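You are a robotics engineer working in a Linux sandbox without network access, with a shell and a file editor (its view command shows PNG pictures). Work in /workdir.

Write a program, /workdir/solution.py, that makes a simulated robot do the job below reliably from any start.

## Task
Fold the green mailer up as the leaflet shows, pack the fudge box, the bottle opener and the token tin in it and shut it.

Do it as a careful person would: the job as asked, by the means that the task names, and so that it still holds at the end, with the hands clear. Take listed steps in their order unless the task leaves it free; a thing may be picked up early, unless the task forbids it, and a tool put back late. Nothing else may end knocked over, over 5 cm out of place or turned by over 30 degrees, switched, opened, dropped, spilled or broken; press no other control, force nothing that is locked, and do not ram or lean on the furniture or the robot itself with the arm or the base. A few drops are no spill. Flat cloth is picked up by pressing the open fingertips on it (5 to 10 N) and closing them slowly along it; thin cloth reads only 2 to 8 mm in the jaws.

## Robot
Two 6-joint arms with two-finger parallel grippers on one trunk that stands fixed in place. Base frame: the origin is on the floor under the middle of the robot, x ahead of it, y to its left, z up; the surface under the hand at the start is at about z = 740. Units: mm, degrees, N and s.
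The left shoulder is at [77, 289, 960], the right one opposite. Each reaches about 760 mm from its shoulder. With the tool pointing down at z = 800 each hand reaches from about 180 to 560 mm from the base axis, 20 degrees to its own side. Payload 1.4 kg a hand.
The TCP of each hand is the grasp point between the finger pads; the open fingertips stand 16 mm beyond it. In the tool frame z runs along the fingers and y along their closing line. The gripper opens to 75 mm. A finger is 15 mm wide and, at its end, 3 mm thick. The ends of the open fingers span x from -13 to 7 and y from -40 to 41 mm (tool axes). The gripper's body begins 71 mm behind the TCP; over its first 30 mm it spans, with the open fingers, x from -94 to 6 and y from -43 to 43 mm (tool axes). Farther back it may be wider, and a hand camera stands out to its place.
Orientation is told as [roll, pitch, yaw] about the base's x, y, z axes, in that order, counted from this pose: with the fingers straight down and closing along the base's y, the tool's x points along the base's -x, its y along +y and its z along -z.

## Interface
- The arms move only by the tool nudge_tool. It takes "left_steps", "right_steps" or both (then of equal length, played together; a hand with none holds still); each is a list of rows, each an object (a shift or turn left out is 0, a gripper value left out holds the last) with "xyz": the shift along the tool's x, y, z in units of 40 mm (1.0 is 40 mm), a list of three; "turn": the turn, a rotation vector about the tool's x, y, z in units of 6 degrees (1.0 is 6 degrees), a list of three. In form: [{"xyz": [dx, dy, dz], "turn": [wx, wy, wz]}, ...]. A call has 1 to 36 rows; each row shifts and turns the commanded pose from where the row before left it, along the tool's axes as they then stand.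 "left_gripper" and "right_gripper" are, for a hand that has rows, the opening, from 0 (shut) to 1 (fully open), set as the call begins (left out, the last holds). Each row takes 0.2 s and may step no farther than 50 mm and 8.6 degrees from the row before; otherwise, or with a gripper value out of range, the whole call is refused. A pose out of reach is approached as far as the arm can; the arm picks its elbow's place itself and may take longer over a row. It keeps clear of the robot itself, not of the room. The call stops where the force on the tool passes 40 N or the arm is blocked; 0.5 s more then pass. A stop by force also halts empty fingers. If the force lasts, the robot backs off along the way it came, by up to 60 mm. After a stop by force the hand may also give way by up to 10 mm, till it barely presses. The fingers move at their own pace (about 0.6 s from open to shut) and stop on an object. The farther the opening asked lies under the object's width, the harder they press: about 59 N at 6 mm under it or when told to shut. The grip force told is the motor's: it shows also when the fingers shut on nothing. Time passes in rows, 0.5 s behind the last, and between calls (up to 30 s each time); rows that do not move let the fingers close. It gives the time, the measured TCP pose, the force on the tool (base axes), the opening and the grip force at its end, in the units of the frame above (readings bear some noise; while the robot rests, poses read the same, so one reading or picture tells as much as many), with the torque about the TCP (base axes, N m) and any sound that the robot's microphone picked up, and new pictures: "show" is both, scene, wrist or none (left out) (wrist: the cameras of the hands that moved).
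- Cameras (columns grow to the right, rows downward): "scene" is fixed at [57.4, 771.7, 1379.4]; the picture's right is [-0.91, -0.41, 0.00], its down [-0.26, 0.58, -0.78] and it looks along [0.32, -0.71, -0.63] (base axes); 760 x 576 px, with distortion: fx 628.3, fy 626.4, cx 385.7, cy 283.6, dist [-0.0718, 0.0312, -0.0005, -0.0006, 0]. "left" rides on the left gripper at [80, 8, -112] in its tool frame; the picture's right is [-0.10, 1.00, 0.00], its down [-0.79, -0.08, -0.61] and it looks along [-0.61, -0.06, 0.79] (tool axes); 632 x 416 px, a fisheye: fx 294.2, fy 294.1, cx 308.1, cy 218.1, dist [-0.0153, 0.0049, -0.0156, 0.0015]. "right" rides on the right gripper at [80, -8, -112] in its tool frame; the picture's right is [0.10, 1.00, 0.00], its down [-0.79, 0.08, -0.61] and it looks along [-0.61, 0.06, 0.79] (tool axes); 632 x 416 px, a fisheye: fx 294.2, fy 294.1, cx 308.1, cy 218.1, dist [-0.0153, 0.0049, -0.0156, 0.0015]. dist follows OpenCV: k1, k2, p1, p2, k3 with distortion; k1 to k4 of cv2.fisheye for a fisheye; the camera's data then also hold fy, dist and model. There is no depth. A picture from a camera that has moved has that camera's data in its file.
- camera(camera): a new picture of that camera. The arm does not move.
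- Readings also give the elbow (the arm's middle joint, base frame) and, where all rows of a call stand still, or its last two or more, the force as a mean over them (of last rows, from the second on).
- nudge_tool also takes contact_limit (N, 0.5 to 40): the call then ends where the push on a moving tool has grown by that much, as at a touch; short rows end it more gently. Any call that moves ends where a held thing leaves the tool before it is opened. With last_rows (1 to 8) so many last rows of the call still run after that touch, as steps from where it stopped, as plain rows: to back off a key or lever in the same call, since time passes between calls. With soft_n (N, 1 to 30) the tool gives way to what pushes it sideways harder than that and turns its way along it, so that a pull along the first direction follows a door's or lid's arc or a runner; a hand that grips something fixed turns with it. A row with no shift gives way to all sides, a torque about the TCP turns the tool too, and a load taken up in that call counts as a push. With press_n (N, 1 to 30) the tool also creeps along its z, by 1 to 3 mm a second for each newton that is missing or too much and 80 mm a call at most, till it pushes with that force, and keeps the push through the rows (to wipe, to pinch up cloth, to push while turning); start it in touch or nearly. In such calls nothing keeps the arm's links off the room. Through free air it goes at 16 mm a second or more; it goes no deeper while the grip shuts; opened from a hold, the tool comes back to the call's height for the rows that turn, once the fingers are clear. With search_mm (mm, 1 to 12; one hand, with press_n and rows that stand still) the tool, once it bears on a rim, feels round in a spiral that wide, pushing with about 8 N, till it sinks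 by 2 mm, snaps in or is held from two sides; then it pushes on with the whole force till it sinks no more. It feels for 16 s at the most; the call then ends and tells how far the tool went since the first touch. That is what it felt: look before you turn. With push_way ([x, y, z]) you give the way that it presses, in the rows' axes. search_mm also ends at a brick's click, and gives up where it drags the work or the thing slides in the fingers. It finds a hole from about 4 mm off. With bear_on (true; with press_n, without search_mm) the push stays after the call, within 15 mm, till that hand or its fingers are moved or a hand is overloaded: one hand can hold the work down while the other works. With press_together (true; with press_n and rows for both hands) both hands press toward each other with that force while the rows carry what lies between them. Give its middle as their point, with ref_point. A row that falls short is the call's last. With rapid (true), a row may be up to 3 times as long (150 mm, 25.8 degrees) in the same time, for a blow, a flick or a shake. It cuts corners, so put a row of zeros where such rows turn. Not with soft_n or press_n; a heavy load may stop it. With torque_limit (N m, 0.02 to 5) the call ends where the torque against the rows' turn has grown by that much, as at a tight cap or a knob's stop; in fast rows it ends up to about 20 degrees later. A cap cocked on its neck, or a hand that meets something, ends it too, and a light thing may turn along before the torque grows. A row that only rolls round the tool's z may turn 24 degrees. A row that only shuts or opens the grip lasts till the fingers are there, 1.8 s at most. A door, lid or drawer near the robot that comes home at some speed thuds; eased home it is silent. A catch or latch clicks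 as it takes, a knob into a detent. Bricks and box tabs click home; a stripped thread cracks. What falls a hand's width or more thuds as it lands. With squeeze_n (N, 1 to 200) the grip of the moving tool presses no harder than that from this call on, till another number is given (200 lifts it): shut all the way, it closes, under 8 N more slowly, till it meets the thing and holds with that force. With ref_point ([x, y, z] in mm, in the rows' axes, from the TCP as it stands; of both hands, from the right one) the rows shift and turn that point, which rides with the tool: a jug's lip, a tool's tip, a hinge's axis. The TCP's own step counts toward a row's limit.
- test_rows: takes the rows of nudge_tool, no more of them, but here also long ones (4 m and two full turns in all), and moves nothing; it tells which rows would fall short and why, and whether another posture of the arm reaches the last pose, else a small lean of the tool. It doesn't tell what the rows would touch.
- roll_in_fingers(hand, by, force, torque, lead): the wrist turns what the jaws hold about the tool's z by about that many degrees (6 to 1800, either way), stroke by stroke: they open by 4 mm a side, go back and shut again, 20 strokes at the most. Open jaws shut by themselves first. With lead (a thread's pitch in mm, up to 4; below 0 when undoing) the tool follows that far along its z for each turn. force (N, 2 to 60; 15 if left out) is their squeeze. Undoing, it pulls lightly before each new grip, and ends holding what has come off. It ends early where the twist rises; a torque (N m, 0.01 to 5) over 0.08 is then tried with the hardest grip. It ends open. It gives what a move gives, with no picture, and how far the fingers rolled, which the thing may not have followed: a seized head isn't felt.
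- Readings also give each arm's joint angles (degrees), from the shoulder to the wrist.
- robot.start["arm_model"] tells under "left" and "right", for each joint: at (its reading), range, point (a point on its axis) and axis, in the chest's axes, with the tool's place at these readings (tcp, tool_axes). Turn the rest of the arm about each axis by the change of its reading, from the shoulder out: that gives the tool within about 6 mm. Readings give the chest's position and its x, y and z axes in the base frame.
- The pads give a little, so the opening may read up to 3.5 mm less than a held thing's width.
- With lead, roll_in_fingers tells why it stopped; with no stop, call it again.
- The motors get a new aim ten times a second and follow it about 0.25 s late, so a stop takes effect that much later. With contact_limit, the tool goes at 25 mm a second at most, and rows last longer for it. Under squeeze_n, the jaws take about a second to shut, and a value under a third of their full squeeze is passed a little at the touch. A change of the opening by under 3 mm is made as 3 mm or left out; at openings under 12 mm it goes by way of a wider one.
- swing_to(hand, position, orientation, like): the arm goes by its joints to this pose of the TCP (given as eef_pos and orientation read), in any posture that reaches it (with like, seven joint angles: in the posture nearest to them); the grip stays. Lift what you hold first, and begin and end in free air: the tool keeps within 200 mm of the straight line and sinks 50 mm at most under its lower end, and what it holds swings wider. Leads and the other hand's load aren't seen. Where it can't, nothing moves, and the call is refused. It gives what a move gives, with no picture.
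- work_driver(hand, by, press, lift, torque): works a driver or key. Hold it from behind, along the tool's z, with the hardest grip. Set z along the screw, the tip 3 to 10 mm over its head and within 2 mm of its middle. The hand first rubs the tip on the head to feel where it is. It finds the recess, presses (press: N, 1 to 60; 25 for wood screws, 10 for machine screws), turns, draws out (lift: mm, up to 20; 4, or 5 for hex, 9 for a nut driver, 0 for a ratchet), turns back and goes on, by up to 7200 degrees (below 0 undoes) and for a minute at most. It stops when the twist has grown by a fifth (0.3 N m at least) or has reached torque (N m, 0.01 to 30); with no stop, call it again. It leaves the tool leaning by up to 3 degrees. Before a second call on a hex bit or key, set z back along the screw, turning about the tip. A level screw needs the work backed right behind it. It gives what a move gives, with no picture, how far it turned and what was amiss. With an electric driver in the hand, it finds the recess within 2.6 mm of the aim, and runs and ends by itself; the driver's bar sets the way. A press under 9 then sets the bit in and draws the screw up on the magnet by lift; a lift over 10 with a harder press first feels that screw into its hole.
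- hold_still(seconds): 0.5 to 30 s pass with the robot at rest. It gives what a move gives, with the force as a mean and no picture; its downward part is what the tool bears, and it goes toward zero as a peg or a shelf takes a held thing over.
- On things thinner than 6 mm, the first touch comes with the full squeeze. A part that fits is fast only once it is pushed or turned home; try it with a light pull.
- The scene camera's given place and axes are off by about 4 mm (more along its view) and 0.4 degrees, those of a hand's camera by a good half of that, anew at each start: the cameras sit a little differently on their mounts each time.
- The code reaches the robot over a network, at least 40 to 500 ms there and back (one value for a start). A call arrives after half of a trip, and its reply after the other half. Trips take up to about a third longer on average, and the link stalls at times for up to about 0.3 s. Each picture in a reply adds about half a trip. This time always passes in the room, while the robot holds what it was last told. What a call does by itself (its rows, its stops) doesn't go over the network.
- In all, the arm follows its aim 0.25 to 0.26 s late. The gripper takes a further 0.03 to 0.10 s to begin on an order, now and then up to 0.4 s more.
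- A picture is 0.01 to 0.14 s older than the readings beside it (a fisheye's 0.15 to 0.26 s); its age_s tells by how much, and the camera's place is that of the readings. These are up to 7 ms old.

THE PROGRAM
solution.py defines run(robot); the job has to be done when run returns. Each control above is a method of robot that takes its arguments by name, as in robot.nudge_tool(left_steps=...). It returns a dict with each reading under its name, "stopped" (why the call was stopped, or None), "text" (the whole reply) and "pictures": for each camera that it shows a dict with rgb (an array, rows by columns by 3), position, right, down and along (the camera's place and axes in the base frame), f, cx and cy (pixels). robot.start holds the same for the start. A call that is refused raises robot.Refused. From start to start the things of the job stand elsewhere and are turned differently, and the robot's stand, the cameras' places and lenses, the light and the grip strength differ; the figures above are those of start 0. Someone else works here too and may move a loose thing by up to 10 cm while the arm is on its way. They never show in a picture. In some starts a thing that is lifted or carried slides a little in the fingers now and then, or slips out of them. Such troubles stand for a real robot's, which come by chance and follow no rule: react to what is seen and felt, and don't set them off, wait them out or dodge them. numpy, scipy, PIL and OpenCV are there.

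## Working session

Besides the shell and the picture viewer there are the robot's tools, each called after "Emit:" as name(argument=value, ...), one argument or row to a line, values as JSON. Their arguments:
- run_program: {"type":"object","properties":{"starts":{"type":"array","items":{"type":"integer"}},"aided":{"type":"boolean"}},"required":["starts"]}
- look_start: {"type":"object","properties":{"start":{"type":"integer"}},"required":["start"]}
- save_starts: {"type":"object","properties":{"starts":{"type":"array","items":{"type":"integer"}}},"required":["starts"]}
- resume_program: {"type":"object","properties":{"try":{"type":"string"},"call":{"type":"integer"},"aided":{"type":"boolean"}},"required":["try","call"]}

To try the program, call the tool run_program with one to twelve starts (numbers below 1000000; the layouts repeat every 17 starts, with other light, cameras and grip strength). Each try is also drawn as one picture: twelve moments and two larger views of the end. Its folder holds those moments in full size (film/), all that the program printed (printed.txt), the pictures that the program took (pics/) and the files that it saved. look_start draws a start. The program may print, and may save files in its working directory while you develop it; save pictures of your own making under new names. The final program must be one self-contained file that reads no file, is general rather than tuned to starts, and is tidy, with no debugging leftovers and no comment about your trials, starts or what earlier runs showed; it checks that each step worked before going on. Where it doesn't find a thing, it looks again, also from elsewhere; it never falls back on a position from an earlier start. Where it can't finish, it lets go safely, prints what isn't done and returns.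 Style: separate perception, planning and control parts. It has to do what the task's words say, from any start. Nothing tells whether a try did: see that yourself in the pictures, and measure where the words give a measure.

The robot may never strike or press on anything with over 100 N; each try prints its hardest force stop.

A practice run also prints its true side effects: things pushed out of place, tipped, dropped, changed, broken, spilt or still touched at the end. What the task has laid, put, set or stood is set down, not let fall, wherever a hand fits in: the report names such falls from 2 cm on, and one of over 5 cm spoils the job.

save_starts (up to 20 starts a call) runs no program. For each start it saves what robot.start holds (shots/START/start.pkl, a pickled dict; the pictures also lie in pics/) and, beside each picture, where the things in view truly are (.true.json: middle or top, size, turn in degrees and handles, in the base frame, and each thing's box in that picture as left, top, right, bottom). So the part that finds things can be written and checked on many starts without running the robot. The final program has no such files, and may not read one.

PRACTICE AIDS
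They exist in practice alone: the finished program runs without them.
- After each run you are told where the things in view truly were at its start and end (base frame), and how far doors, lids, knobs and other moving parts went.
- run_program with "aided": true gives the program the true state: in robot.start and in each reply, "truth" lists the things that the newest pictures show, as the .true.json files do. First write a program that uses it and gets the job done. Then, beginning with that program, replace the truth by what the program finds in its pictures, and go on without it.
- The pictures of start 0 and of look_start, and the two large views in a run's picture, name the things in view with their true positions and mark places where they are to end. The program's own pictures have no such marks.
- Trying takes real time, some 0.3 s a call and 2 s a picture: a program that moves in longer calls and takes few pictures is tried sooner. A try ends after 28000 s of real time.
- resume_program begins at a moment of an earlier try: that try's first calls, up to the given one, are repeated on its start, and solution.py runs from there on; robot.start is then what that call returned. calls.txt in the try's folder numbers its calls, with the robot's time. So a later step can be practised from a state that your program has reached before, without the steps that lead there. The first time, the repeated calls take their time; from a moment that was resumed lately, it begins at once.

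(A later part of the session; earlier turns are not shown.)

```bash
cd /workdir && cat src/f_ctl.py src/f_scout.py
```

```text
# ======================================================================
# Control: the arms, commanded in true room coordinates
# ======================================================================

TIP = np.array([0.0, 0, 16])   # the shut fingertips in the tool's frame
HAND_BALLS = np.array([[-25, 0, -35, 25], [-43, 25, -85, 30], [-43, -25, -85, 30], [-70, 0, -85, 28],
                       [85, 0, -118, 28], [-43, 0, -166, 45]], float)   # middle and radius, in the tool's frame
STAND = np.array([[0, 0, 835], [163, 440, 20]])                         # middle and half size
FORCE_STEP = 7.0   # a push changes by no more than this from row to row


class Trouble(Exception):
    """A step did not work."""


def wrenches(forces):
    """Forces, with a torque of zero where none is given."""
    forces = np.atleast_2d(forces)
    return np.pad(forces, ((0, 0), (0, 6 - forces.shape[1])))


class Arm:
    def __init__(self, name, start):
        self.name = name
        self.chain = Chain(start["arm_model"][name], np.array(start["chest position"]))
        self.errors = ERROR_MEAN.copy()
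        self.outward = 1 if name == "left" else -1
        self.sightings, self.tips, self.wood = [], [], None
        self.heading = np.zeros(6)
        self.push = np.zeros(6)   # the force and torque that the present aim is meant to give
        self.lags = np.array([-FRICTION_LAG, FRICTION_LAG])
        self.run_up = np.zeros(6)
        self.take(start)
        self.aim, self.aim_q, self.goal_q = self.reading, self.q, self.q
        self.mount = self.nominal_mount = inv(self.reading) @ View(start["pictures"][name]).pose

    def take(self, reply):
        turn = Rotation.from_euler("xyz", reply[self.name + "_orientation"], degrees=True).as_matrix()
        self.reading = frame(turn @ DOWN, reply[self.name + "_eef_pos"])
        self.q = self.chain.solve(self.reading, np.array(reply[self.name + "_joint angles"])[JOINTS])[0]
        self.force = np.array(reply.get(self.name + "_mean force", reply[self.name + "_wrist_force"]))
        self.width = reply[self.name + "_gripper_width"]

    @property
    def link_q(self):
        """The links' angles: the motors' angles less the play in the gears."""
        return self.q - BACKLASH * np.clip((self.aim_q - self.q) / FRICTION_LAG, -1, 1)

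    @property
    def pose(self):
        """Where the fingertips truly are."""
        return self.chain.true_pose(self.link_q, self.errors) @ shift(*TIP)

    @property
    def goal(self):
        """Where the fingertips were last sent."""
        return self.chain.true_pose(self.goal_q, self.errors) @ shift(*TIP)

    def camera_at(self, q):
        return self.chain.true_pose(q, self.errors) @ self.mount

    def easy_lean(self, points, more=0):
        """The lean toward the shoulder that brings points on the table well within reach."""
        home = self.chain.points[0, :2] - np.asarray(points)[..., :2]
        return unit(home) * (more + np.maximum(0, np.linalg.norm(home, axis=-1, keepdims=True) - 440) * 0.23)

    def bearing(self, point):
        """The direction from the shoulder to a point."""
        x, y = np.asarray(point)[:2] - self.chain.points[0, :2]
        return np.degrees(np.arctan2(y, x))

    def posture(self, poses):
        """Joint angles for fingertip poses, found from the arm's middle posture, and by how much each is missed."""
        return self.chain.solve(poses @ shift(*-TIP), MIDDLE_POSTURE, self.errors)

    def ease(self, poses, obstacles=None):
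        """How far from joint limits (degrees), the stand and obstacles (mm) the poses are; below 0 they won't do."""
        q, miss = self.posture(poses)
        limits = np.minimum(q - self.chain.limits[:, 0], self.chain.limits[:, 1] - q).min(-1)
        tool = self.chain.read_pose(q)
        balls = (tool[..., None, :3, :3] @ HAND_BALLS[:, :3, None])[..., 0] + tool[..., None, :3, 3]
        stand = (np.linalg.norm(np.maximum(0, np.abs(balls - STAND[0]) - STAND[1]), axis=-1) - HAND_BALLS[:, 3]).min(-1)
        room = limits + 99 if obstacles is None else (distances(balls, obstacles) - HAND_BALLS[:, 3]).min(-1)
        return np.minimum.reduce([limits - 5, stand - 30, room - 12]) - 10 * (miss > 1) * miss

    def joints_for(self, poses):
        """Joint angles along a way of fingertip poses, from the present posture on, and by how much each is missed."""
        q, miss = self.chain.solve(poses @ shift(*-TIP), self.goal_q, self.errors)
        for _ in range(4):
            first = (miss > 1).argmax()
            if first:
                q[first:], miss[first:] = self.chain.solve(poses[first:] @ shift(*-TIP), q[first - 1], self.errors)
        return q, miss

    def plan(self, poses, forces):
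        """Joint aims that follow the poses in spite of friction, and push with the forces."""
        q, miss = self.joints_for(poses)
        if miss.max() > 5:
            raise Trouble(f"the {self.name} hand cannot reach {np.round(poses[miss.argmax(), :3, 3])}")
        jacobian = self.chain.jacobian(q, TIP) * np.repeat([np.degrees(1e-3), 1], 3)[:, None]
        aims = []
        for row, extra in zip(q, (jacobian * forces[..., None]).sum(1) / STIFFNESS):
            moved = row - self.goal_q
            self.heading = np.clip(self.heading + moved / 0.15, -1, 1)
            self.run_up = np.where(moved * self.run_up >= 0, self.run_up + moved, moved)
            aims.append(row + self.lead(self.heading) + extra)
            self.goal_q = row
        self.push = forces[-1]
        return np.array(aims)

    def lead(self, heading):
        """How far the aim has to run ahead of joints that move this way."""
        return self.lags.mean(0) + heading * ((self.lags[1] - self.lags[0]) / 2 + BACKLASH)

    def learn_lags(self):
        """After a free move, note how far each joint that ran a good way stayed behind its aim."""
        for way, sign in enumerate((-1, 1)):
            lag = sign * np.clip(sign * (self.aim_q - self.q), 0.3 * FRICTION_LAG, 1.7 * FRICTION_LAG)
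            self.lags[way] += np.where(sign * self.run_up > 3, 0.25 * (lag - self.lags[way]), 0)

    def correction(self):
        """A joint aim that takes each joint the rest of the way to its goal."""
        miss = self.goal_q - self.link_q
        lag = self.aim_q - self.q
        far = np.abs(miss) > 0.15
        onward = lag * np.sign(miss) > 0.6 * FRICTION_LAG
        aim = np.where(onward, self.aim_q + 0.8 * miss, self.goal_q + self.lead(0.8 * np.sign(miss)))
        self.heading = np.where(far, np.sign(miss), self.heading)
        return np.where(far, aim, self.aim_q)


class Rig:
    """Both arms."""

    def __init__(self, robot):
        self.robot = robot
        self.left, self.right = Arm("left", robot.start), Arm("right", robot.start)
        self.arms = [self.left, self.right]
        self.reply = robot.start
        self.carrying = False
        self.clicks = 0

    def take(self, reply):
        self.reply = reply
        self.clicks += str(reply.get("heard")).count("click")
        for arm in self.arms:
            arm.take(reply)

    def send(self, aims, grips=None, **options):
        """Play joint aims, {arm: rows}."""
        count = max(len(a) for a in aims.values())
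        tracks = {arm: np.vstack([arm.aim_q, a] + [a[-1:]] * (count - len(a))) for arm, a in aims.items()}
        strides = np.array([gap(p[1:], p[:-1]) for p in (arm.chain.read_pose(t) for arm, t in tracks.items())])
        parts = np.maximum(np.linalg.norm(strides[..., :3], axis=-1) / 45, np.linalg.norm(strides[..., 3:], axis=-1) / 8)
        times = np.concatenate([i + np.arange(1, n + 1) / n for i, n in enumerate(parts.max(0).astype(int) + 1)])
        while len(times):
            call = dict(options)
            for arm, track in tracks.items():
                q = np.array([np.interp(times[:36], np.arange(count + 1), joint) for joint in track.T]).T
                poses = arm.chain.read_pose(q)
                steps = inv(np.concatenate([[arm.aim], poses[:-1]])) @ poses
                call[arm.name + "_steps"] = [{"xyz": (s[:3, 3] / 40).tolist(), "turn": (unrot(s) / 6).tolist()}
                                             for s in steps]
                if grips and arm in grips:
                    call[arm.name + "_gripper"] = float(np.clip(grips[arm] / 75, 0, 1))
                arm.aim, arm.aim_q = poses[-1], q[-1]
            self.take(self.robot.nudge_tool(**call))
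            times = times[36:]
            if self.reply["stopped"] or "short by" in self.reply["text"]:
                log("STOP", self.reply["stopped"], [l for l in self.reply["text"].split("\n") if "short" in l])
                return self.recover(tracks, grips, options)

    def recover(self, tracks, grips, options):
        """A stop cancels the aims of both arms. Fingers that merely slid off the card go on; all else is trouble."""
        reason = self.reply["stopped"] or "a hand fell short of its pose"
        done = sum(np.abs(track[1:] - arm.q).sum(1) for arm, track in tracks.items()).argmin()
        rest = {arm: tracks[arm][1 + done:] if arm in tracks else arm.aim_q[None] for arm in self.arms}
        wishes = {arm: (arm.goal_q, arm.push) for arm in self.arms}
        for arm in self.arms:
            self.anchor(arm)
        if self.carrying or "left the tool" not in reason:
            raise Trouble(reason)
        for arm in self.arms:
            arm.goal_q, arm.push = wishes[arm]
        self.send({arm: np.vstack([np.linspace(arm.q, rows[0], 3, endpoint=False), rows]) for arm, rows in rest.items()}, grips, **options)

    def anchor(self, arm):
        """After a stop, give the arm a known aim again: the pose that it is in."""
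        arm.aim, arm.aim_q, arm.goal_q, arm.push = arm.reading, arm.q, arm.q, np.zeros(6)
        turn = Rotation.from_matrix(arm.aim[:3, :3] @ DOWN).as_euler("xyz", degrees=True)
        try:
            self.take(self.robot.swing_to(hand=arm.name, position=arm.aim[:3, 3].tolist(), orientation=turn.tolist()))
        except self.robot.Refused as e:
            log("refused", e)

    def move(self, paths, speed=150, push=None, grips=None, wait=0, rest=1, **options):
        """Take the fingertips through poses, {arm: poses}, in step with each other. push: {arm: force or forces}."""
        ways = {arm: np.concatenate([[arm.goal], np.reshape(p, (-1, 4, 4))]) for arm, p in paths.items()}
        legs = np.array([gap(w[1:], w[:-1]) for w in ways.values()])
        lengths = np.maximum(np.linalg.norm(legs[..., :3], axis=-1), 4 * np.linalg.norm(legs[..., 3:], axis=-1)).max(0)
        marks = np.concatenate([[0], np.cumsum(lengths + 1e-3)])
        pushes = {arm: wrenches((push or {}).get(arm, np.zeros(3))) + np.zeros((len(lengths), 1)) for arm in ways}
        ramp = int(max(np.linalg.norm((pushes[arm][0] - arm.push)[:3]) for arm in ways) / FORCE_STEP)
        count, wait = int(marks[-1] / (0.2 * speed)) + 1, max(wait, ramp)
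        at = np.interp(np.arange(1 - wait, count + 1) / count * marks[-1], marks, np.arange(len(marks)))
        leg = np.minimum(at.astype(int), len(lengths) - 1)
        aims = {}
        for (arm, way), steps in zip(ways.items(), legs):
            poses = nudged(way[leg], steps[leg] * (at - leg)[:, None])
            forces = pushes[arm][leg]
            forces[:ramp] = np.linspace(arm.push, forces[0], ramp + 2)[1:-1]
            rows = arm.plan(poses, forces)
            aims[arm] = np.vstack([rows] + [rows[-1:]] * rest)
        self.send(aims, grips, **options)
        if rest >= 2 and not push:
            for arm in aims:
                arm.learn_lags()

    def travel(self, goals, speed=220, rest=2, **options):
        """Straight through free air to poses, {arm: pose}, turning the hand the way that its joints allow."""
        paths = {}
        for arm, goal in goals.items():
            by_joints = arm.chain.true_pose(np.linspace(arm.goal_q, arm.posture(goal)[0], 9)[1:], arm.errors) @ shift(*TIP)
            by_joints[-1] = goal
            straight = frame(by_joints[:, :3, :3], np.linspace(arm.goal[:3, 3], goal[:3, 3], 9)[1:])
            paths[arm] = straight if arm.joints_for(straight)[1].max() < 1 else by_joints
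        self.move(paths, speed, rest=rest, **options)

    def press(self, forces, first=0.08):
        """Lean on what the fingertips touch, building the forces up gently."""
        shares = [s for s in (0.08, 0.16, 0.3, 0.6, 1, 1) if s >= first]
        self.send({arm: arm.plan(np.array([arm.goal] * len(shares)), arm.push + np.outer(shares, wrenches(force) - arm.push))
                   for arm, force in forces.items()})

    def settle(self, *arms, within=1.2, tries=3):
        """Bring free hands the last millimetres to their goals."""
        for _ in range(tries):
            off = [arm for arm in arms if np.linalg.norm(arm.pose[:3, 3] - arm.goal[:3, 3]) > within]
            if off:
                self.send({arm: np.array([arm.correction()] * 2) for arm in off})

    def grip(self, widths, **options):
        self.send({arm: arm.aim_q[None] for arm in widths}, widths, **options)

    def look(self, arm):
        """A new picture from a hand's camera, placed by the error model."""
        self.seen = self.robot.camera(camera=arm.name)
        view = View(self.seen["pictures"][arm.name])
        view.arm, view.q, view.pose = arm, arm.link_q, arm.camera_at(arm.link_q)
        arm.wood = view.name_colours(arm.wood, arm.mount, arm.width)
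        return view


def hand(point, yaw=0, lean=(0, 0)):
    """A fingertip pose: fingers down, the hand's bulk toward yaw, then the wrist leant over toward lean (x, y)."""
    return frame(rot(np.asarray(lean, float) @ [[0, 1, 0], [-1, 0, 0]]) @ rot([0, 0, yaw]) @ DOWN, point)


class Bench:
    """The mailer's frame; with side -1 it is mirrored, so that one plan serves both ends."""

    def __init__(self, box, side=1, slack=1.0):
        self.frame = box @ np.diag([side, 1.0, 1, 1])
        self.slack = np.array([slack, 1])   # the share of each lean that is used
        self.flip = np.diag([1, side, 1.0, 1])

    def place(self, poses):
        return self.frame @ np.asarray(poses) @ self.flip

    def hand(self, points, yaw, lean=(0, 0)):
        return self.place(hand(points, yaw, self.slack * lean))

    def vector(self, v):
        return np.asarray(v, float) @ self.frame[:3, :3].T

    def wrench(self, force, lever):
        force = self.vector(force)
        return np.concatenate([force, np.cross(self.vector(lever), force) / 1000])

    def tip(self, arm):
        return apply(inv(self.frame), arm.pose[:3, 3])


# ======================================================================
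# Control: looking around
# ======================================================================

# The left hand's x, y, z and yaw; the right hand mirrors it.
STAND_BACK = (370, 230, 960, 0)
LOOKOUTS = [(300, 380, 950, 0), (330, 400, 950, -85), (440, 330, 940, 40), (420, 200, 960, -50), (290, 300, 950, -30)]
# Around the blank: x, y, z, yaw and lean.
SIGHTING_POSES = [(20, 30, 160, -20, -20, 10), (40, 60, 110, -50, -20, 20), (-40, 90, 90, 20, 0, 30), (60, -40, 80, -70, -30, 10),
                  (0, -40, 130, 0, -35, -10), (-70, 20, 70, -100, -20, 15), (50, 110, 70, 40, -20, 10), (20, 0, 90, -35, -30, -10)]
SURE = 0.55   # a match at least this good is the item


class Scout:
    """What is known of the table, the mailer and the items, and the moves that find it out."""

    def __init__(self, rig):
        self.rig = rig
        self.items = things_to_pack()
        self.box = self.table = None
        self.angles = dict.fromkeys(CREASES, 0.0)

    def go_to(self, lookout, *arms, opening=0):
        x, y, z, yaw = lookout
        arms = arms or self.rig.arms
        goals = {arm: hand([x, arm.outward * y, z], arm.outward * yaw) for arm in arms}
        self.rig.travel(goals, grips=dict.fromkeys(arms, opening))
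        for arm in arms:
            if np.abs(arm.aim_q - arm.q).max() > 3:
                log("ASTRAY", arm.name, arm.aim_q - arm.q)
                self.rig.anchor(arm)
                self.rig.travel({arm: goals[arm]})

    def sight(self, arm):
        """Look at the flat blank and learn from it how the arm errs. view.camera is None if it is not seen."""
        view = self.rig.look(arm)
        tips = finger_tips(view, arm.nominal_mount)
        if tips is not None:
            arm.tips.append(tips)
            arm.mount = fit_mount(view, arm.nominal_mount, np.median(arm.tips, 0))
        view.camera = sight_blank(view, self.box)
        if view.camera is not None:
            if self.box is None:
                self.box = laid_flat(view.pose @ inv(view.camera))
            log(arm.name, "off", gap(self.box @ view.camera, view.pose), len(arm.tips))
            arm.sightings.append((view.q, view.camera))
            self.box = calibrate(self.rig.arms, self.box)
        return view

    def sight_from(self, lookout):
        self.go_to(lookout, opening=75)
        return [self.sight(arm) for arm in self.rig.arms]

    def sight_closely(self, arm):
        s, (x, y) = arm.outward, (400, 0) if self.box is None else self.box[:2, 3]
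        middle = np.array([np.clip(x, 380, 450), s * np.clip(s * y / 2, 0, 80), TABLE_Z])
        self.go_to(LOOKOUTS[0], *[other for other in self.rig.arms if other is not arm], opening=75)
        views = []
        for x, y, z, yaw, ahead, aside in SIGHTING_POSES:
            self.rig.travel({arm: hand(middle + [x, s * y, z], s * yaw, (ahead, s * aside))}, speed=170, rest=3)
            views.append(self.sight(arm))
        self.go_to(STAND_BACK, arm, opening=75)
        return views

    def survey(self):
        """Find the blank, calibrate the arms on it, and find the table's edges and the items."""
        arms = self.rig.arms
        for _ in range(3):
            self.box = None
            for arm in arms:
                arm.sightings = []
            first = self.sight_from(LOOKOUTS[0]) + self.sight_from(STAND_BACK)
            close = [view for arm in arms for view in self.sight_closely(arm)]
            last = self.sight_from(STAND_BACK)
            views = first + close + last
            for view in views:
                view.pose = view.arm.camera_at(view.q)
            moves = [np.linalg.norm(gap(view.pose @ inv(view.camera), self.box)[:3]) for view in views if view.camera is not None]
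            log("moves", moves)
            if min(len(arm.sightings) for arm in arms) >= 6 and sorted(moves)[-2] < 6:
                break
        else:
            raise Trouble("the flat mailer is not found, or it does not lie still")
        self.table = Table(views)
        for item in self.items:
            if not self.spot(item, first + last):
                self.search(item)

    def spot(self, item, views):
        """Look for an item all over the table."""
        matches = [find_item(view, item, flat_pose(450, 0, 0), (350, 640)) for view in views]
        score, pose = max(matches, key=lambda match: match[0] - (self.table.room(match[1][:3, 3]) < -60))
        log("spot", item.name, score, pose[:2, 3], yaw_of(pose))
        if score > SURE:
            item.pose = pose
        return score > SURE

    def search(self, item):
        for lookout in [STAND_BACK] + LOOKOUTS:
            self.go_to(lookout)
            if self.spot(item, [self.rig.look(arm) for arm in self.rig.arms]):
                return
        raise Trouble(f"the {item.name} is not found")

    def measure(self, arms, changes):
        """Measure the mailer from where these hands are; False if that fails."""
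        found = measure_mailer([self.rig.look(arm) for arm in arms], self.box, self.angles, changes)
        if found:
            self.box, self.angles = found
        return bool(found)

    def locate(self, changes):
        """Stand back and measure the mailer. changes: the crease angles that the last step was meant to leave."""
        for lookout in (STAND_BACK, LOOKOUTS[0], LOOKOUTS[-1]):
            self.go_to(lookout)
            if self.measure(self.rig.arms, changes):
                return
        raise Trouble("the mailer is not found")
```

```bash
cd /workdir && cat src/e_see.py src/d_mailer.py
```

```text
# ======================================================================
# Perception: the table, the things on it and the mailer
# ======================================================================

def best_match(view, parts, plane, reach, cell, yaws):
    """Search a plane near its origin for a flat shape. Returns a score (1 at best) and the shape's pose."""
    height, band = parts[0].top, int(7 / cell) + 1
    half = int((max(np.linalg.norm(o, axis=1).max() for part in parts for o in part.outlines) + 25) / cell) + band
    nx, ny = np.int32(np.broadcast_to(reach, 2) / cell) + half
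    y, x = np.mgrid[-ny:ny + 1, -nx:nx + 1] * cell
    colours = view.colours_at(apply(plane, np.dstack([x, y, np.full(x.shape, height)])))
    own = [np.float32(np.where(colours == UNSEEN, 0.3, np.isin(colours, part.colours))) for part in parts]
    foreign = np.maximum(own[0], 0.6 * np.float32(~np.isin(colours, [UNSEEN, WOOD, GREEN])))
    eye = apply(inv(plane), view.pose[:3, 3]) if np.max(reach) < 60 else 1e6 * UP
    best = -1, plane
    for yaw in yaws:
        masks = np.zeros((len(parts), 2 * half + 1, 2 * half + 1), np.uint8)
        for mask, part in zip(masks, parts):
            for outline in part.outlines:
                corners = np.asarray(outline) @ rot(yaw * UP)[:2, :2].T - eye[:2]
                corners = np.vstack([eye[:2] + corners * (eye[2] - height) / (eye[2] - z) for z in (part.bottom, part.top)])
                cv2.fillConvexPoly(mask, cv2.convexHull(np.int32((corners / cell + half) * 8)), 1, shift=3)
        whole = masks.max(0)
        ring = cv2.dilate(whole, cv2.getStructuringElement(cv2.MORPH_ELLIPSE, (2 * band + 1,) * 2)) - whole
        score = sum(weight * cv2.matchTemplate(image, np.float32(mask / mask.sum()), cv2.TM_CCORR)
                    for weight, image, mask in zip([part.weight for part in parts] + [-1], own + [foreign], [*masks, ring]))
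        if score.max() > best[0]:
            row, column = np.unravel_index(score.argmax(), score.shape)
            best = score.max(), plane @ flat_pose((column + half - nx) * cell, (row + half - ny) * cell, yaw, 0)
    return best


def find_item(view, item, plane, reach):
    """The score and the pose of an item that lies on this plane, within reach of its origin."""
    if np.max(reach) > 15:
        yaws = [0] if item.round else np.arange(-84, 276 if len(item.parts) > 1 else 96, 12)
        plane = best_match(view, item.parts, plane, reach, 4 if np.max(reach) > 60 else 2, yaws)[1]
    return best_match(view, item.parts, plane, 12, 1, [0] if item.round else np.arange(-10, 11, 2))


class Table:
    """The open part of the table top: from its near edge to the leaflet's foot, and from its right to its left edge."""

    def __init__(self, views):
        xs, ys = np.arange(60, 1000, 8), np.arange(-720, 721, 8)
        colours = np.array([view.colours_at(flat_pose(xs[:, None], ys, 0)[..., :3, 3]) for view in views])
        votes = np.sign((colours == WOOD).sum(0) - (colours == GREY).sum(0)) + 0.02 * (colours == GREEN).any(0) - 0.01
        ahead = votes.cumsum(0)
        self.near = np.median(xs[ahead[xs < 500].argmin(0)][np.abs(ys) < 450]) + 4
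        self.far = np.percentile(xs[xs > 500][ahead[xs > 500].argmax(0)][np.abs(ys) < 180], 25)
        across = votes[(xs > self.near + 30) & (xs < 520)].cumsum(1)
        self.right, self.left = np.median(ys[across.argmin(1)]), np.median(ys[across.argmax(1)])

    def room(self, points):
        """How far points lie inside the open part."""
        x, y = np.moveaxis(points[..., :2], -1, 0)
        return np.minimum.reduce([x - self.near, self.far - x, y - self.right, self.left - y])


def rim_edges(view, camera, reach):
    """Where green gives way to the table near each rim point of the flat blank; camera is in the blank's frame."""
    uv, seen = view.project(RIM, camera)
    tangent = unit(view.project(RIM + np.cross(RIM_NORMALS, UP), camera)[0] - uv)
    normal = tangent[:, ::-1] * [1, -1]
    normal *= np.sign(((view.project(RIM + RIM_NORMALS, camera)[0] - uv) * normal).sum(1))[:, None]
    steps = np.arange(-reach - 4, reach + 4.1, 0.5)
    across = uv[:, None] + steps[:, None] * normal[:, None]
    green = sample(cv2.GaussianBlur(view.rgb[..., 1] - view.rgb[..., 0], (0, 0), 0.7), across)
    colours = sample(view.colours, across, cv2.INTER_NEAREST)
    drop = green[:, 6:-10] - green[:, 10:-6]
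    i, k = np.arange(len(RIM)), np.clip(drop.argmax(1), 1, drop.shape[1] - 2)
    a, b, c = drop[i, k - 1], drop[i, k], drop[i, k + 1]
    offset = steps[k + 8] + 0.5 * np.clip(0.5 * (a - c) / (a - 2 * b + c - 1e-6), -1, 1)
    return uv + offset[:, None] * normal, normal, seen & (colours[i, k + 2] == GREEN) & (colours[i, k + 15] == WOOD)


def fit_camera_to_blank(view, camera):
    """The camera's pose in the flat blank's frame, from a guess of it; None if too little of the rim fits."""
    step = np.zeros(6)
    for reach in (30, 20, 12, 6, 3, 3):
        edges, normal, seen = rim_edges(view, nudged(camera, step), reach)
        if seen.sum() < 30:
            return None

        def misfit(steps):
            return 3 * ((view.project(RIM[seen], nudged(camera, steps))[0] - edges[seen]) * normal[seen]).sum(-1)

        for tolerance in (reach, reach / 2, reach / 2):
            step = improve(misfit, step, 0, np.repeat([30.0, 6], 3), tolerance)
    uv, inside = view.project(RIM + 6 * RIM_NORMALS, nudged(camera, step))
    visible = inside & np.isin(sample(view.colours, uv[None], cv2.INTER_NEAREST)[0], [WOOD, GREEN])
    return nudged(camera, step) if (np.abs(misfit(step)) < 2.5).sum() > max(80, 0.65 * visible.sum()) else None


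def sight_blank(view, expected=None):
    """The camera's pose in the flat blank's frame, or None. The blank is searched for if it is not where expected."""
    card = [Part([GREEN], 1, [panel[3] for panel in PANELS.values()], 0, BOARD)]

    def guesses():
        if expected is not None:
            yield expected
            yield best_match(view, card, expected, 100, 6, np.arange(-12, 13, 4))[1]
        matches = [best_match(view, card, flat_pose(420, 0, 0), (260, 340), 8, yaw + np.arange(0, 30, 6)) for yaw in range(0, 360, 30)]
        yield from (pose for _, pose in sorted(matches, key=lambda match: -match[0])[:6])

    for guess in guesses():
        camera = fit_camera_to_blank(view, inv(guess) @ view.pose)
        if camera is not None and (view.pose @ inv(camera))[2, 2] > 0.98:
            return camera
    return None


CREASES = list(PANELS)[1:]
EDGES = [outline_points(panel[3], 5) for panel in PANELS.values()]
EDGE_PANEL = np.concatenate([[number] * len(points) for number, points in enumerate(EDGES)])
EDGE_POINTS = np.pad(np.vstack(EDGES), ((0, 0), (0, 1)))


def mailer_poses(states):
    """The poses of all panels; a state is x, y, yaw and the crease angles."""
    states = np.moveaxis(states, -1, 0)
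    box = flat_pose(*states[:3])
    return np.stack([box @ pose for pose in panel_poses(dict(zip(CREASES, states[3:]))).values()], -3)


class Silhouette:
    """Where green borders on the table in one view."""

    def __init__(self, view):
        self.view = view
        green = np.uint8(view.colours == GREEN)
        rows, columns = (index[::2] for index in np.nonzero(green > cv2.erode(green, np.ones((3, 3), np.uint8))))
        smooth = cv2.GaussianBlur(view.greenness, (0, 0), 0.7)
        slope = np.stack([cv2.Sobel(smooth, -1, *order)[rows, columns] / 8 for order in ((1, 0), (0, 1))], -1)
        outward = np.clip((smooth[rows, columns] - 0.27) / (np.linalg.norm(slope, axis=1) + 1e-6), -2, 2)
        normals = -unit(slope)
        rim = np.column_stack([columns, rows]) + outward[:, None] * normals
        if len(rim):
            beside = sample(view.colours, rim + np.multiply.outer([-2, 3.5, 6], normals), cv2.INTER_NEAREST)
            clean = (beside.T == [GREEN, WOOD, WOOD]).all(1)
            rim, normals = rim[clean], normals[clean]
        self.rim, self.normals = rim, normals

    def pairs(self, poses):
        """Edge points of the model (panel, point) that should move to a rim pixel, along a direction; and how far."""
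        view = self.view
        eye = (inv(poses) @ view.pose[:, 3])[EDGE_PANEL, :3]
        points = EDGE_POINTS + np.outer(eye[:, 2] > 0, BOARD * UP)
        uv, seen = view.project(place_points(poses, EDGE_PANEL, points))
        covered = np.zeros(view.colours.shape, np.uint8)
        for number in range(len(EDGES)):
            cv2.fillPoly(covered, [np.int32(uv[EDGE_PANEL == number] * 4)], 1, shift=2)
        bare = np.nonzero(sample(covered, self.rim[None] + 2 * self.normals, cv2.INTER_NEAREST)[0] == 0)[0]
        on_table = sample(view.colours, uv[None], cv2.INTER_NEAREST)[0] == WOOD
        astray = np.nonzero(on_table & seen & (np.abs(unit(eye - points)[:, 2]) > 0.12))[0]
        model = np.concatenate([astray, spatial.cKDTree(uv).query(self.rim[bare] + 0.7 * self.normals[bare])[1]])
        rim = np.concatenate([spatial.cKDTree(self.rim).query(uv[astray])[1], bare])
        offset = self.rim[rim] - uv[model]
        way = np.where(np.linalg.norm(offset, axis=1, keepdims=True) > 6, unit(offset), self.normals[rim])
        return EDGE_PANEL[model], points[model], self.rim[rim], way, np.abs((offset * way).sum(1))


def place_points(poses, panels, points):
    poses = poses[..., panels, :3, :]
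    return np.einsum("...ij,...j->...i", poses[..., :3], points) + poses[..., 3]


def mismatch(silhouettes, state):
    """How many rim points the mailer misses in this state."""
    misses = np.concatenate([silhouette.pairs(mailer_poses(state))[-1] for silhouette in silhouettes])
    return np.clip(misses / 4 - 0.25, 0, 1).sum()


def fit_mailer(silhouettes, expected, spread):
    """Fit the folded mailer to silhouettes, from a guess of its state."""
    state = expected
    for tolerance in (12, 12, 8, 8, 5, 3, 2, 1, 1, 0.7, 0.7):
        pairs = [silhouette.pairs(mailer_poses(state)) for silhouette in silhouettes]

        def misfit(states):
            poses = mailer_poses(states)
            return np.concatenate([((s.view.project(place_points(poses, panels, points))[0] - rim) * way).sum(-1)
                                   for s, (panels, points, rim, way, _) in zip(silhouettes, pairs)], -1) / 2

        state = improve(misfit, state, expected, spread, tolerance)
    return state


def measure_mailer(views, box, angles, changes):
    """The mailer's pose and crease angles, or None. changes: the angles that the last step was meant to leave."""
    silhouettes = [s for s in map(Silhouette, views) if len(s.rim) > 20]
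    points = sum(len(s.rim) for s in silhouettes)
    before, after = (np.array([*box[:2, 3], yaw_of(box)] + [a[name] for name in CREASES]) for a in (angles, {**angles, **changes}))
    spread = np.array([30, 30, 15] + [30.0 if name in changes else 2.0 for name in CREASES])
    guesses = [after] + [before + share * (after - before) for share in (0, 0.7, 0.35) if changes]
    steps = [*np.diag([60, 60, 25]), *-np.diag([60, 60, 25])] + [rot(turn * UP) @ [120, 0, 0] for turn in range(0, 360, 45)]
    guesses += [after + np.pad(step, (0, len(CREASES))) for step in steps]
    least, best = 0.35 * points, None
    for number, guess in enumerate(guesses if silhouettes else []):
        state = fit_mailer(silhouettes, guess, spread)
        missed = mismatch(silhouettes, state)
        if missed < least:
            least, best = missed, state
        if least < 0.05 * points and (number or not changes):
            break
    log("fit", round(least / (points + 1e-9), 3), [len(s.rim) for s in silhouettes])
    if best is None:
        return None
    for crease in range(len(best) - 1, 2, -1):   # what the silhouettes do not show stays as expected
        plain = np.where(np.arange(len(best)) == crease, after, best)
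        if mismatch(silhouettes, plain) < least + 2.5 + 0.15 * abs(best - after)[crease]:
            best = plain
    return flat_pose(*best[:3]), dict(zip(CREASES, best[3:]))


def calibrate(arms, blank):
    """Fit the arms' error models to their sightings of the flat blank. Returns the blank's pose."""
    def misfit(guesses):
        blanks, misses = flat_pose(*guesses[:, -3:].T)[:, None], []
        for arm, errors in zip(arms, np.split(guesses[:, None, :-3], len(arms), -1)):
            if arm.sightings:
                q, cameras = map(np.array, zip(*arm.sightings))
                miss = gap(blanks @ cameras @ inv(arm.mount), arm.chain.true_pose(q, errors))
                misses.append((miss / [.7, .7, .7, .15, .15, .15]).reshape(len(guesses), -1))
        return np.hstack(misses)

    guess = np.concatenate([arm.errors for arm in arms] + [[*blank[:2, 3], yaw_of(blank)]])
    expected = np.concatenate([ERROR_MEAN] * len(arms) + [guess[-3:]])
    spread = np.concatenate([ERROR_SPREAD] * len(arms) + [[100, 100, 30]])
    for tolerance in (30, 6, 3):
        guess = improve(misfit, guess, expected, spread, tolerance)
    for arm, errors in zip(arms, np.split(guess[:-3], len(arms))):
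        arm.errors = errors
    log("misfit", np.sort(np.abs(misfit(guess[None])[0]))[-3:])
    return flat_pose(*guess[-3:])


def fit_mount(view, nominal, tips):
    """The camera's place on the hand, from the pixels at which it sees the fingertips."""
    def misfit(steps):
        return (view.project(FINGER_CORNERS, frame(origin=steps) @ nominal)[0] - tips).reshape(len(steps), -1) / 0.6

    return frame(origin=improve(misfit, np.zeros(3), 0, np.full(3, 2.0), 100)) @ nominal


# ======================================================================
# The mailer: panels as cut from the flat blank. x runs along the long walls, y toward the lid.
# ======================================================================

BOARD = 2.6
LEFT, RIGHT = -1, 1


def mirrored(half):
    return half + [(-x, y) for x, y in half[::-1]]


def blank_panels():
    """name: (parent, a point of the crease, the flat direction away from the crease, outline)."""
    notch = [(10, -121.8), (7, -114.8), (0.1, -111.8)]
    panels = {
        "base": (None, None, None, mirrored([(98.4, -59), (98.4, 59)])),
        "front": ("base", (0, -59), (0, -1), mirrored(notch[::-1] + [(95, -121.8), (95, -59)])),
        "back": ("base", (0, 59), (0, 1), mirrored([(95, 59), (95, 122)])),
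        "lid": ("back", (0, 122), (0, 1), mirrored([(87, 122), (87, 236.7)])),
        "tuck": ("lid", (0, 236.7), (0, 1), mirrored([(82.5, 236.7), (82.2, 274.6), (77, 286.9), (65.1, 294.4)])),
    }
    ear = [(95, 62), (145, 62), (149.5, 66), (149.5, 104.1), (124.4, 118), (95, 119.9)]
    wing = [(87, 124.7), (99.9, 127.3), (112.5, 135.5), (126.3, 150.2), (140.8, 172.9), (140.8, 211.8), (87, 230.8)]
    for s in (LEFT, RIGHT):
        for name, parent, crease, outline in (
                ("front ear", "front", 95, [(x, -y) for x, y in ear]),
                ("back ear", "back", 95, ear),
                ("outer", "base", 98.4, [(98.4, -60.5), (161.3, -60.5), (161.3, 60.5), (98.4, 60.5)]),
                ("top", ("outer", s), 161.3, [(161.3, -56.6), (168.1, -56.3), (168.1, 56.3), (161.3, 56.6)]),
                ("inner", ("top", s), 168.1, [(168.1, -56.3), (228.7, -53.4), (228.7, 53.4), (168.1, 56.3)]),
                ("wing", "lid", 87, wing)):
            panels[name, s] = (parent, (s * crease, 0), (s, 0), [(s * x, y) for x, y in outline])
    return panels


PANELS = blank_panels()


def panel_poses(angles):
    """Where each panel's flat coordinates lie in the base panel's frame, at these crease angles."""
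    poses = {}
    for name, (parent, crease, away, _) in PANELS.items():
        if parent is None:
            poses[name] = np.eye(4)
        else:
            axis = np.array([away[1], -away[0], 0.0])
            poses[name] = poses[parent] @ turn_about(np.array([*crease, BOARD / 2]), np.multiply.outer(angles.get(name, 0), axis))
    return poses


def on_panel(name, angles, point):
    """Where a point of a panel, given in flat coordinates, lies at these crease angles."""
    return apply(panel_poses(angles)[name], point)


def on_blank(points):
    """Which flat points lie on the card."""
    shapes = [np.array(p[3], np.float32) for p in PANELS.values()]
    return np.array([any(cv2.pointPolygonTest(s, (float(x), float(y)), False) >= 0 for s in shapes) for x, y in points])


def blank_rim(step=4.0):
    """Points along the flat blank's outer rim, with their outward normals."""
    points, normals = [], []
    for *_, outline in PANELS.values():
        corners = np.array(outline, float)
        sense = np.sign(cv2.contourArea(corners.astype(np.float32), True))
        for a, b in zip(corners, np.roll(corners, -1, 0)):
            length = np.linalg.norm(b - a)
            if length > 11:
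                along = np.linspace(3, length - 3, max(2, int(length / step)))
                points += list(a + np.outer(along, (b - a) / length))
                normals += [sense * np.array([b[1] - a[1], a[0] - b[0]]) / length] * len(along)
    points, normals = np.array(points), np.array(normals)
    tab = (np.abs(points[:, 0]) > 225) & (np.abs(np.abs(points[:, 1]) - 31) < 13)
    keep = ~on_blank(points + 5 * normals) & ~tab
    return (np.column_stack([points[keep], np.full(keep.sum(), BOARD)]),
            np.column_stack([normals[keep], np.zeros(keep.sum())]))


RIM, RIM_NORMALS = blank_rim()
```

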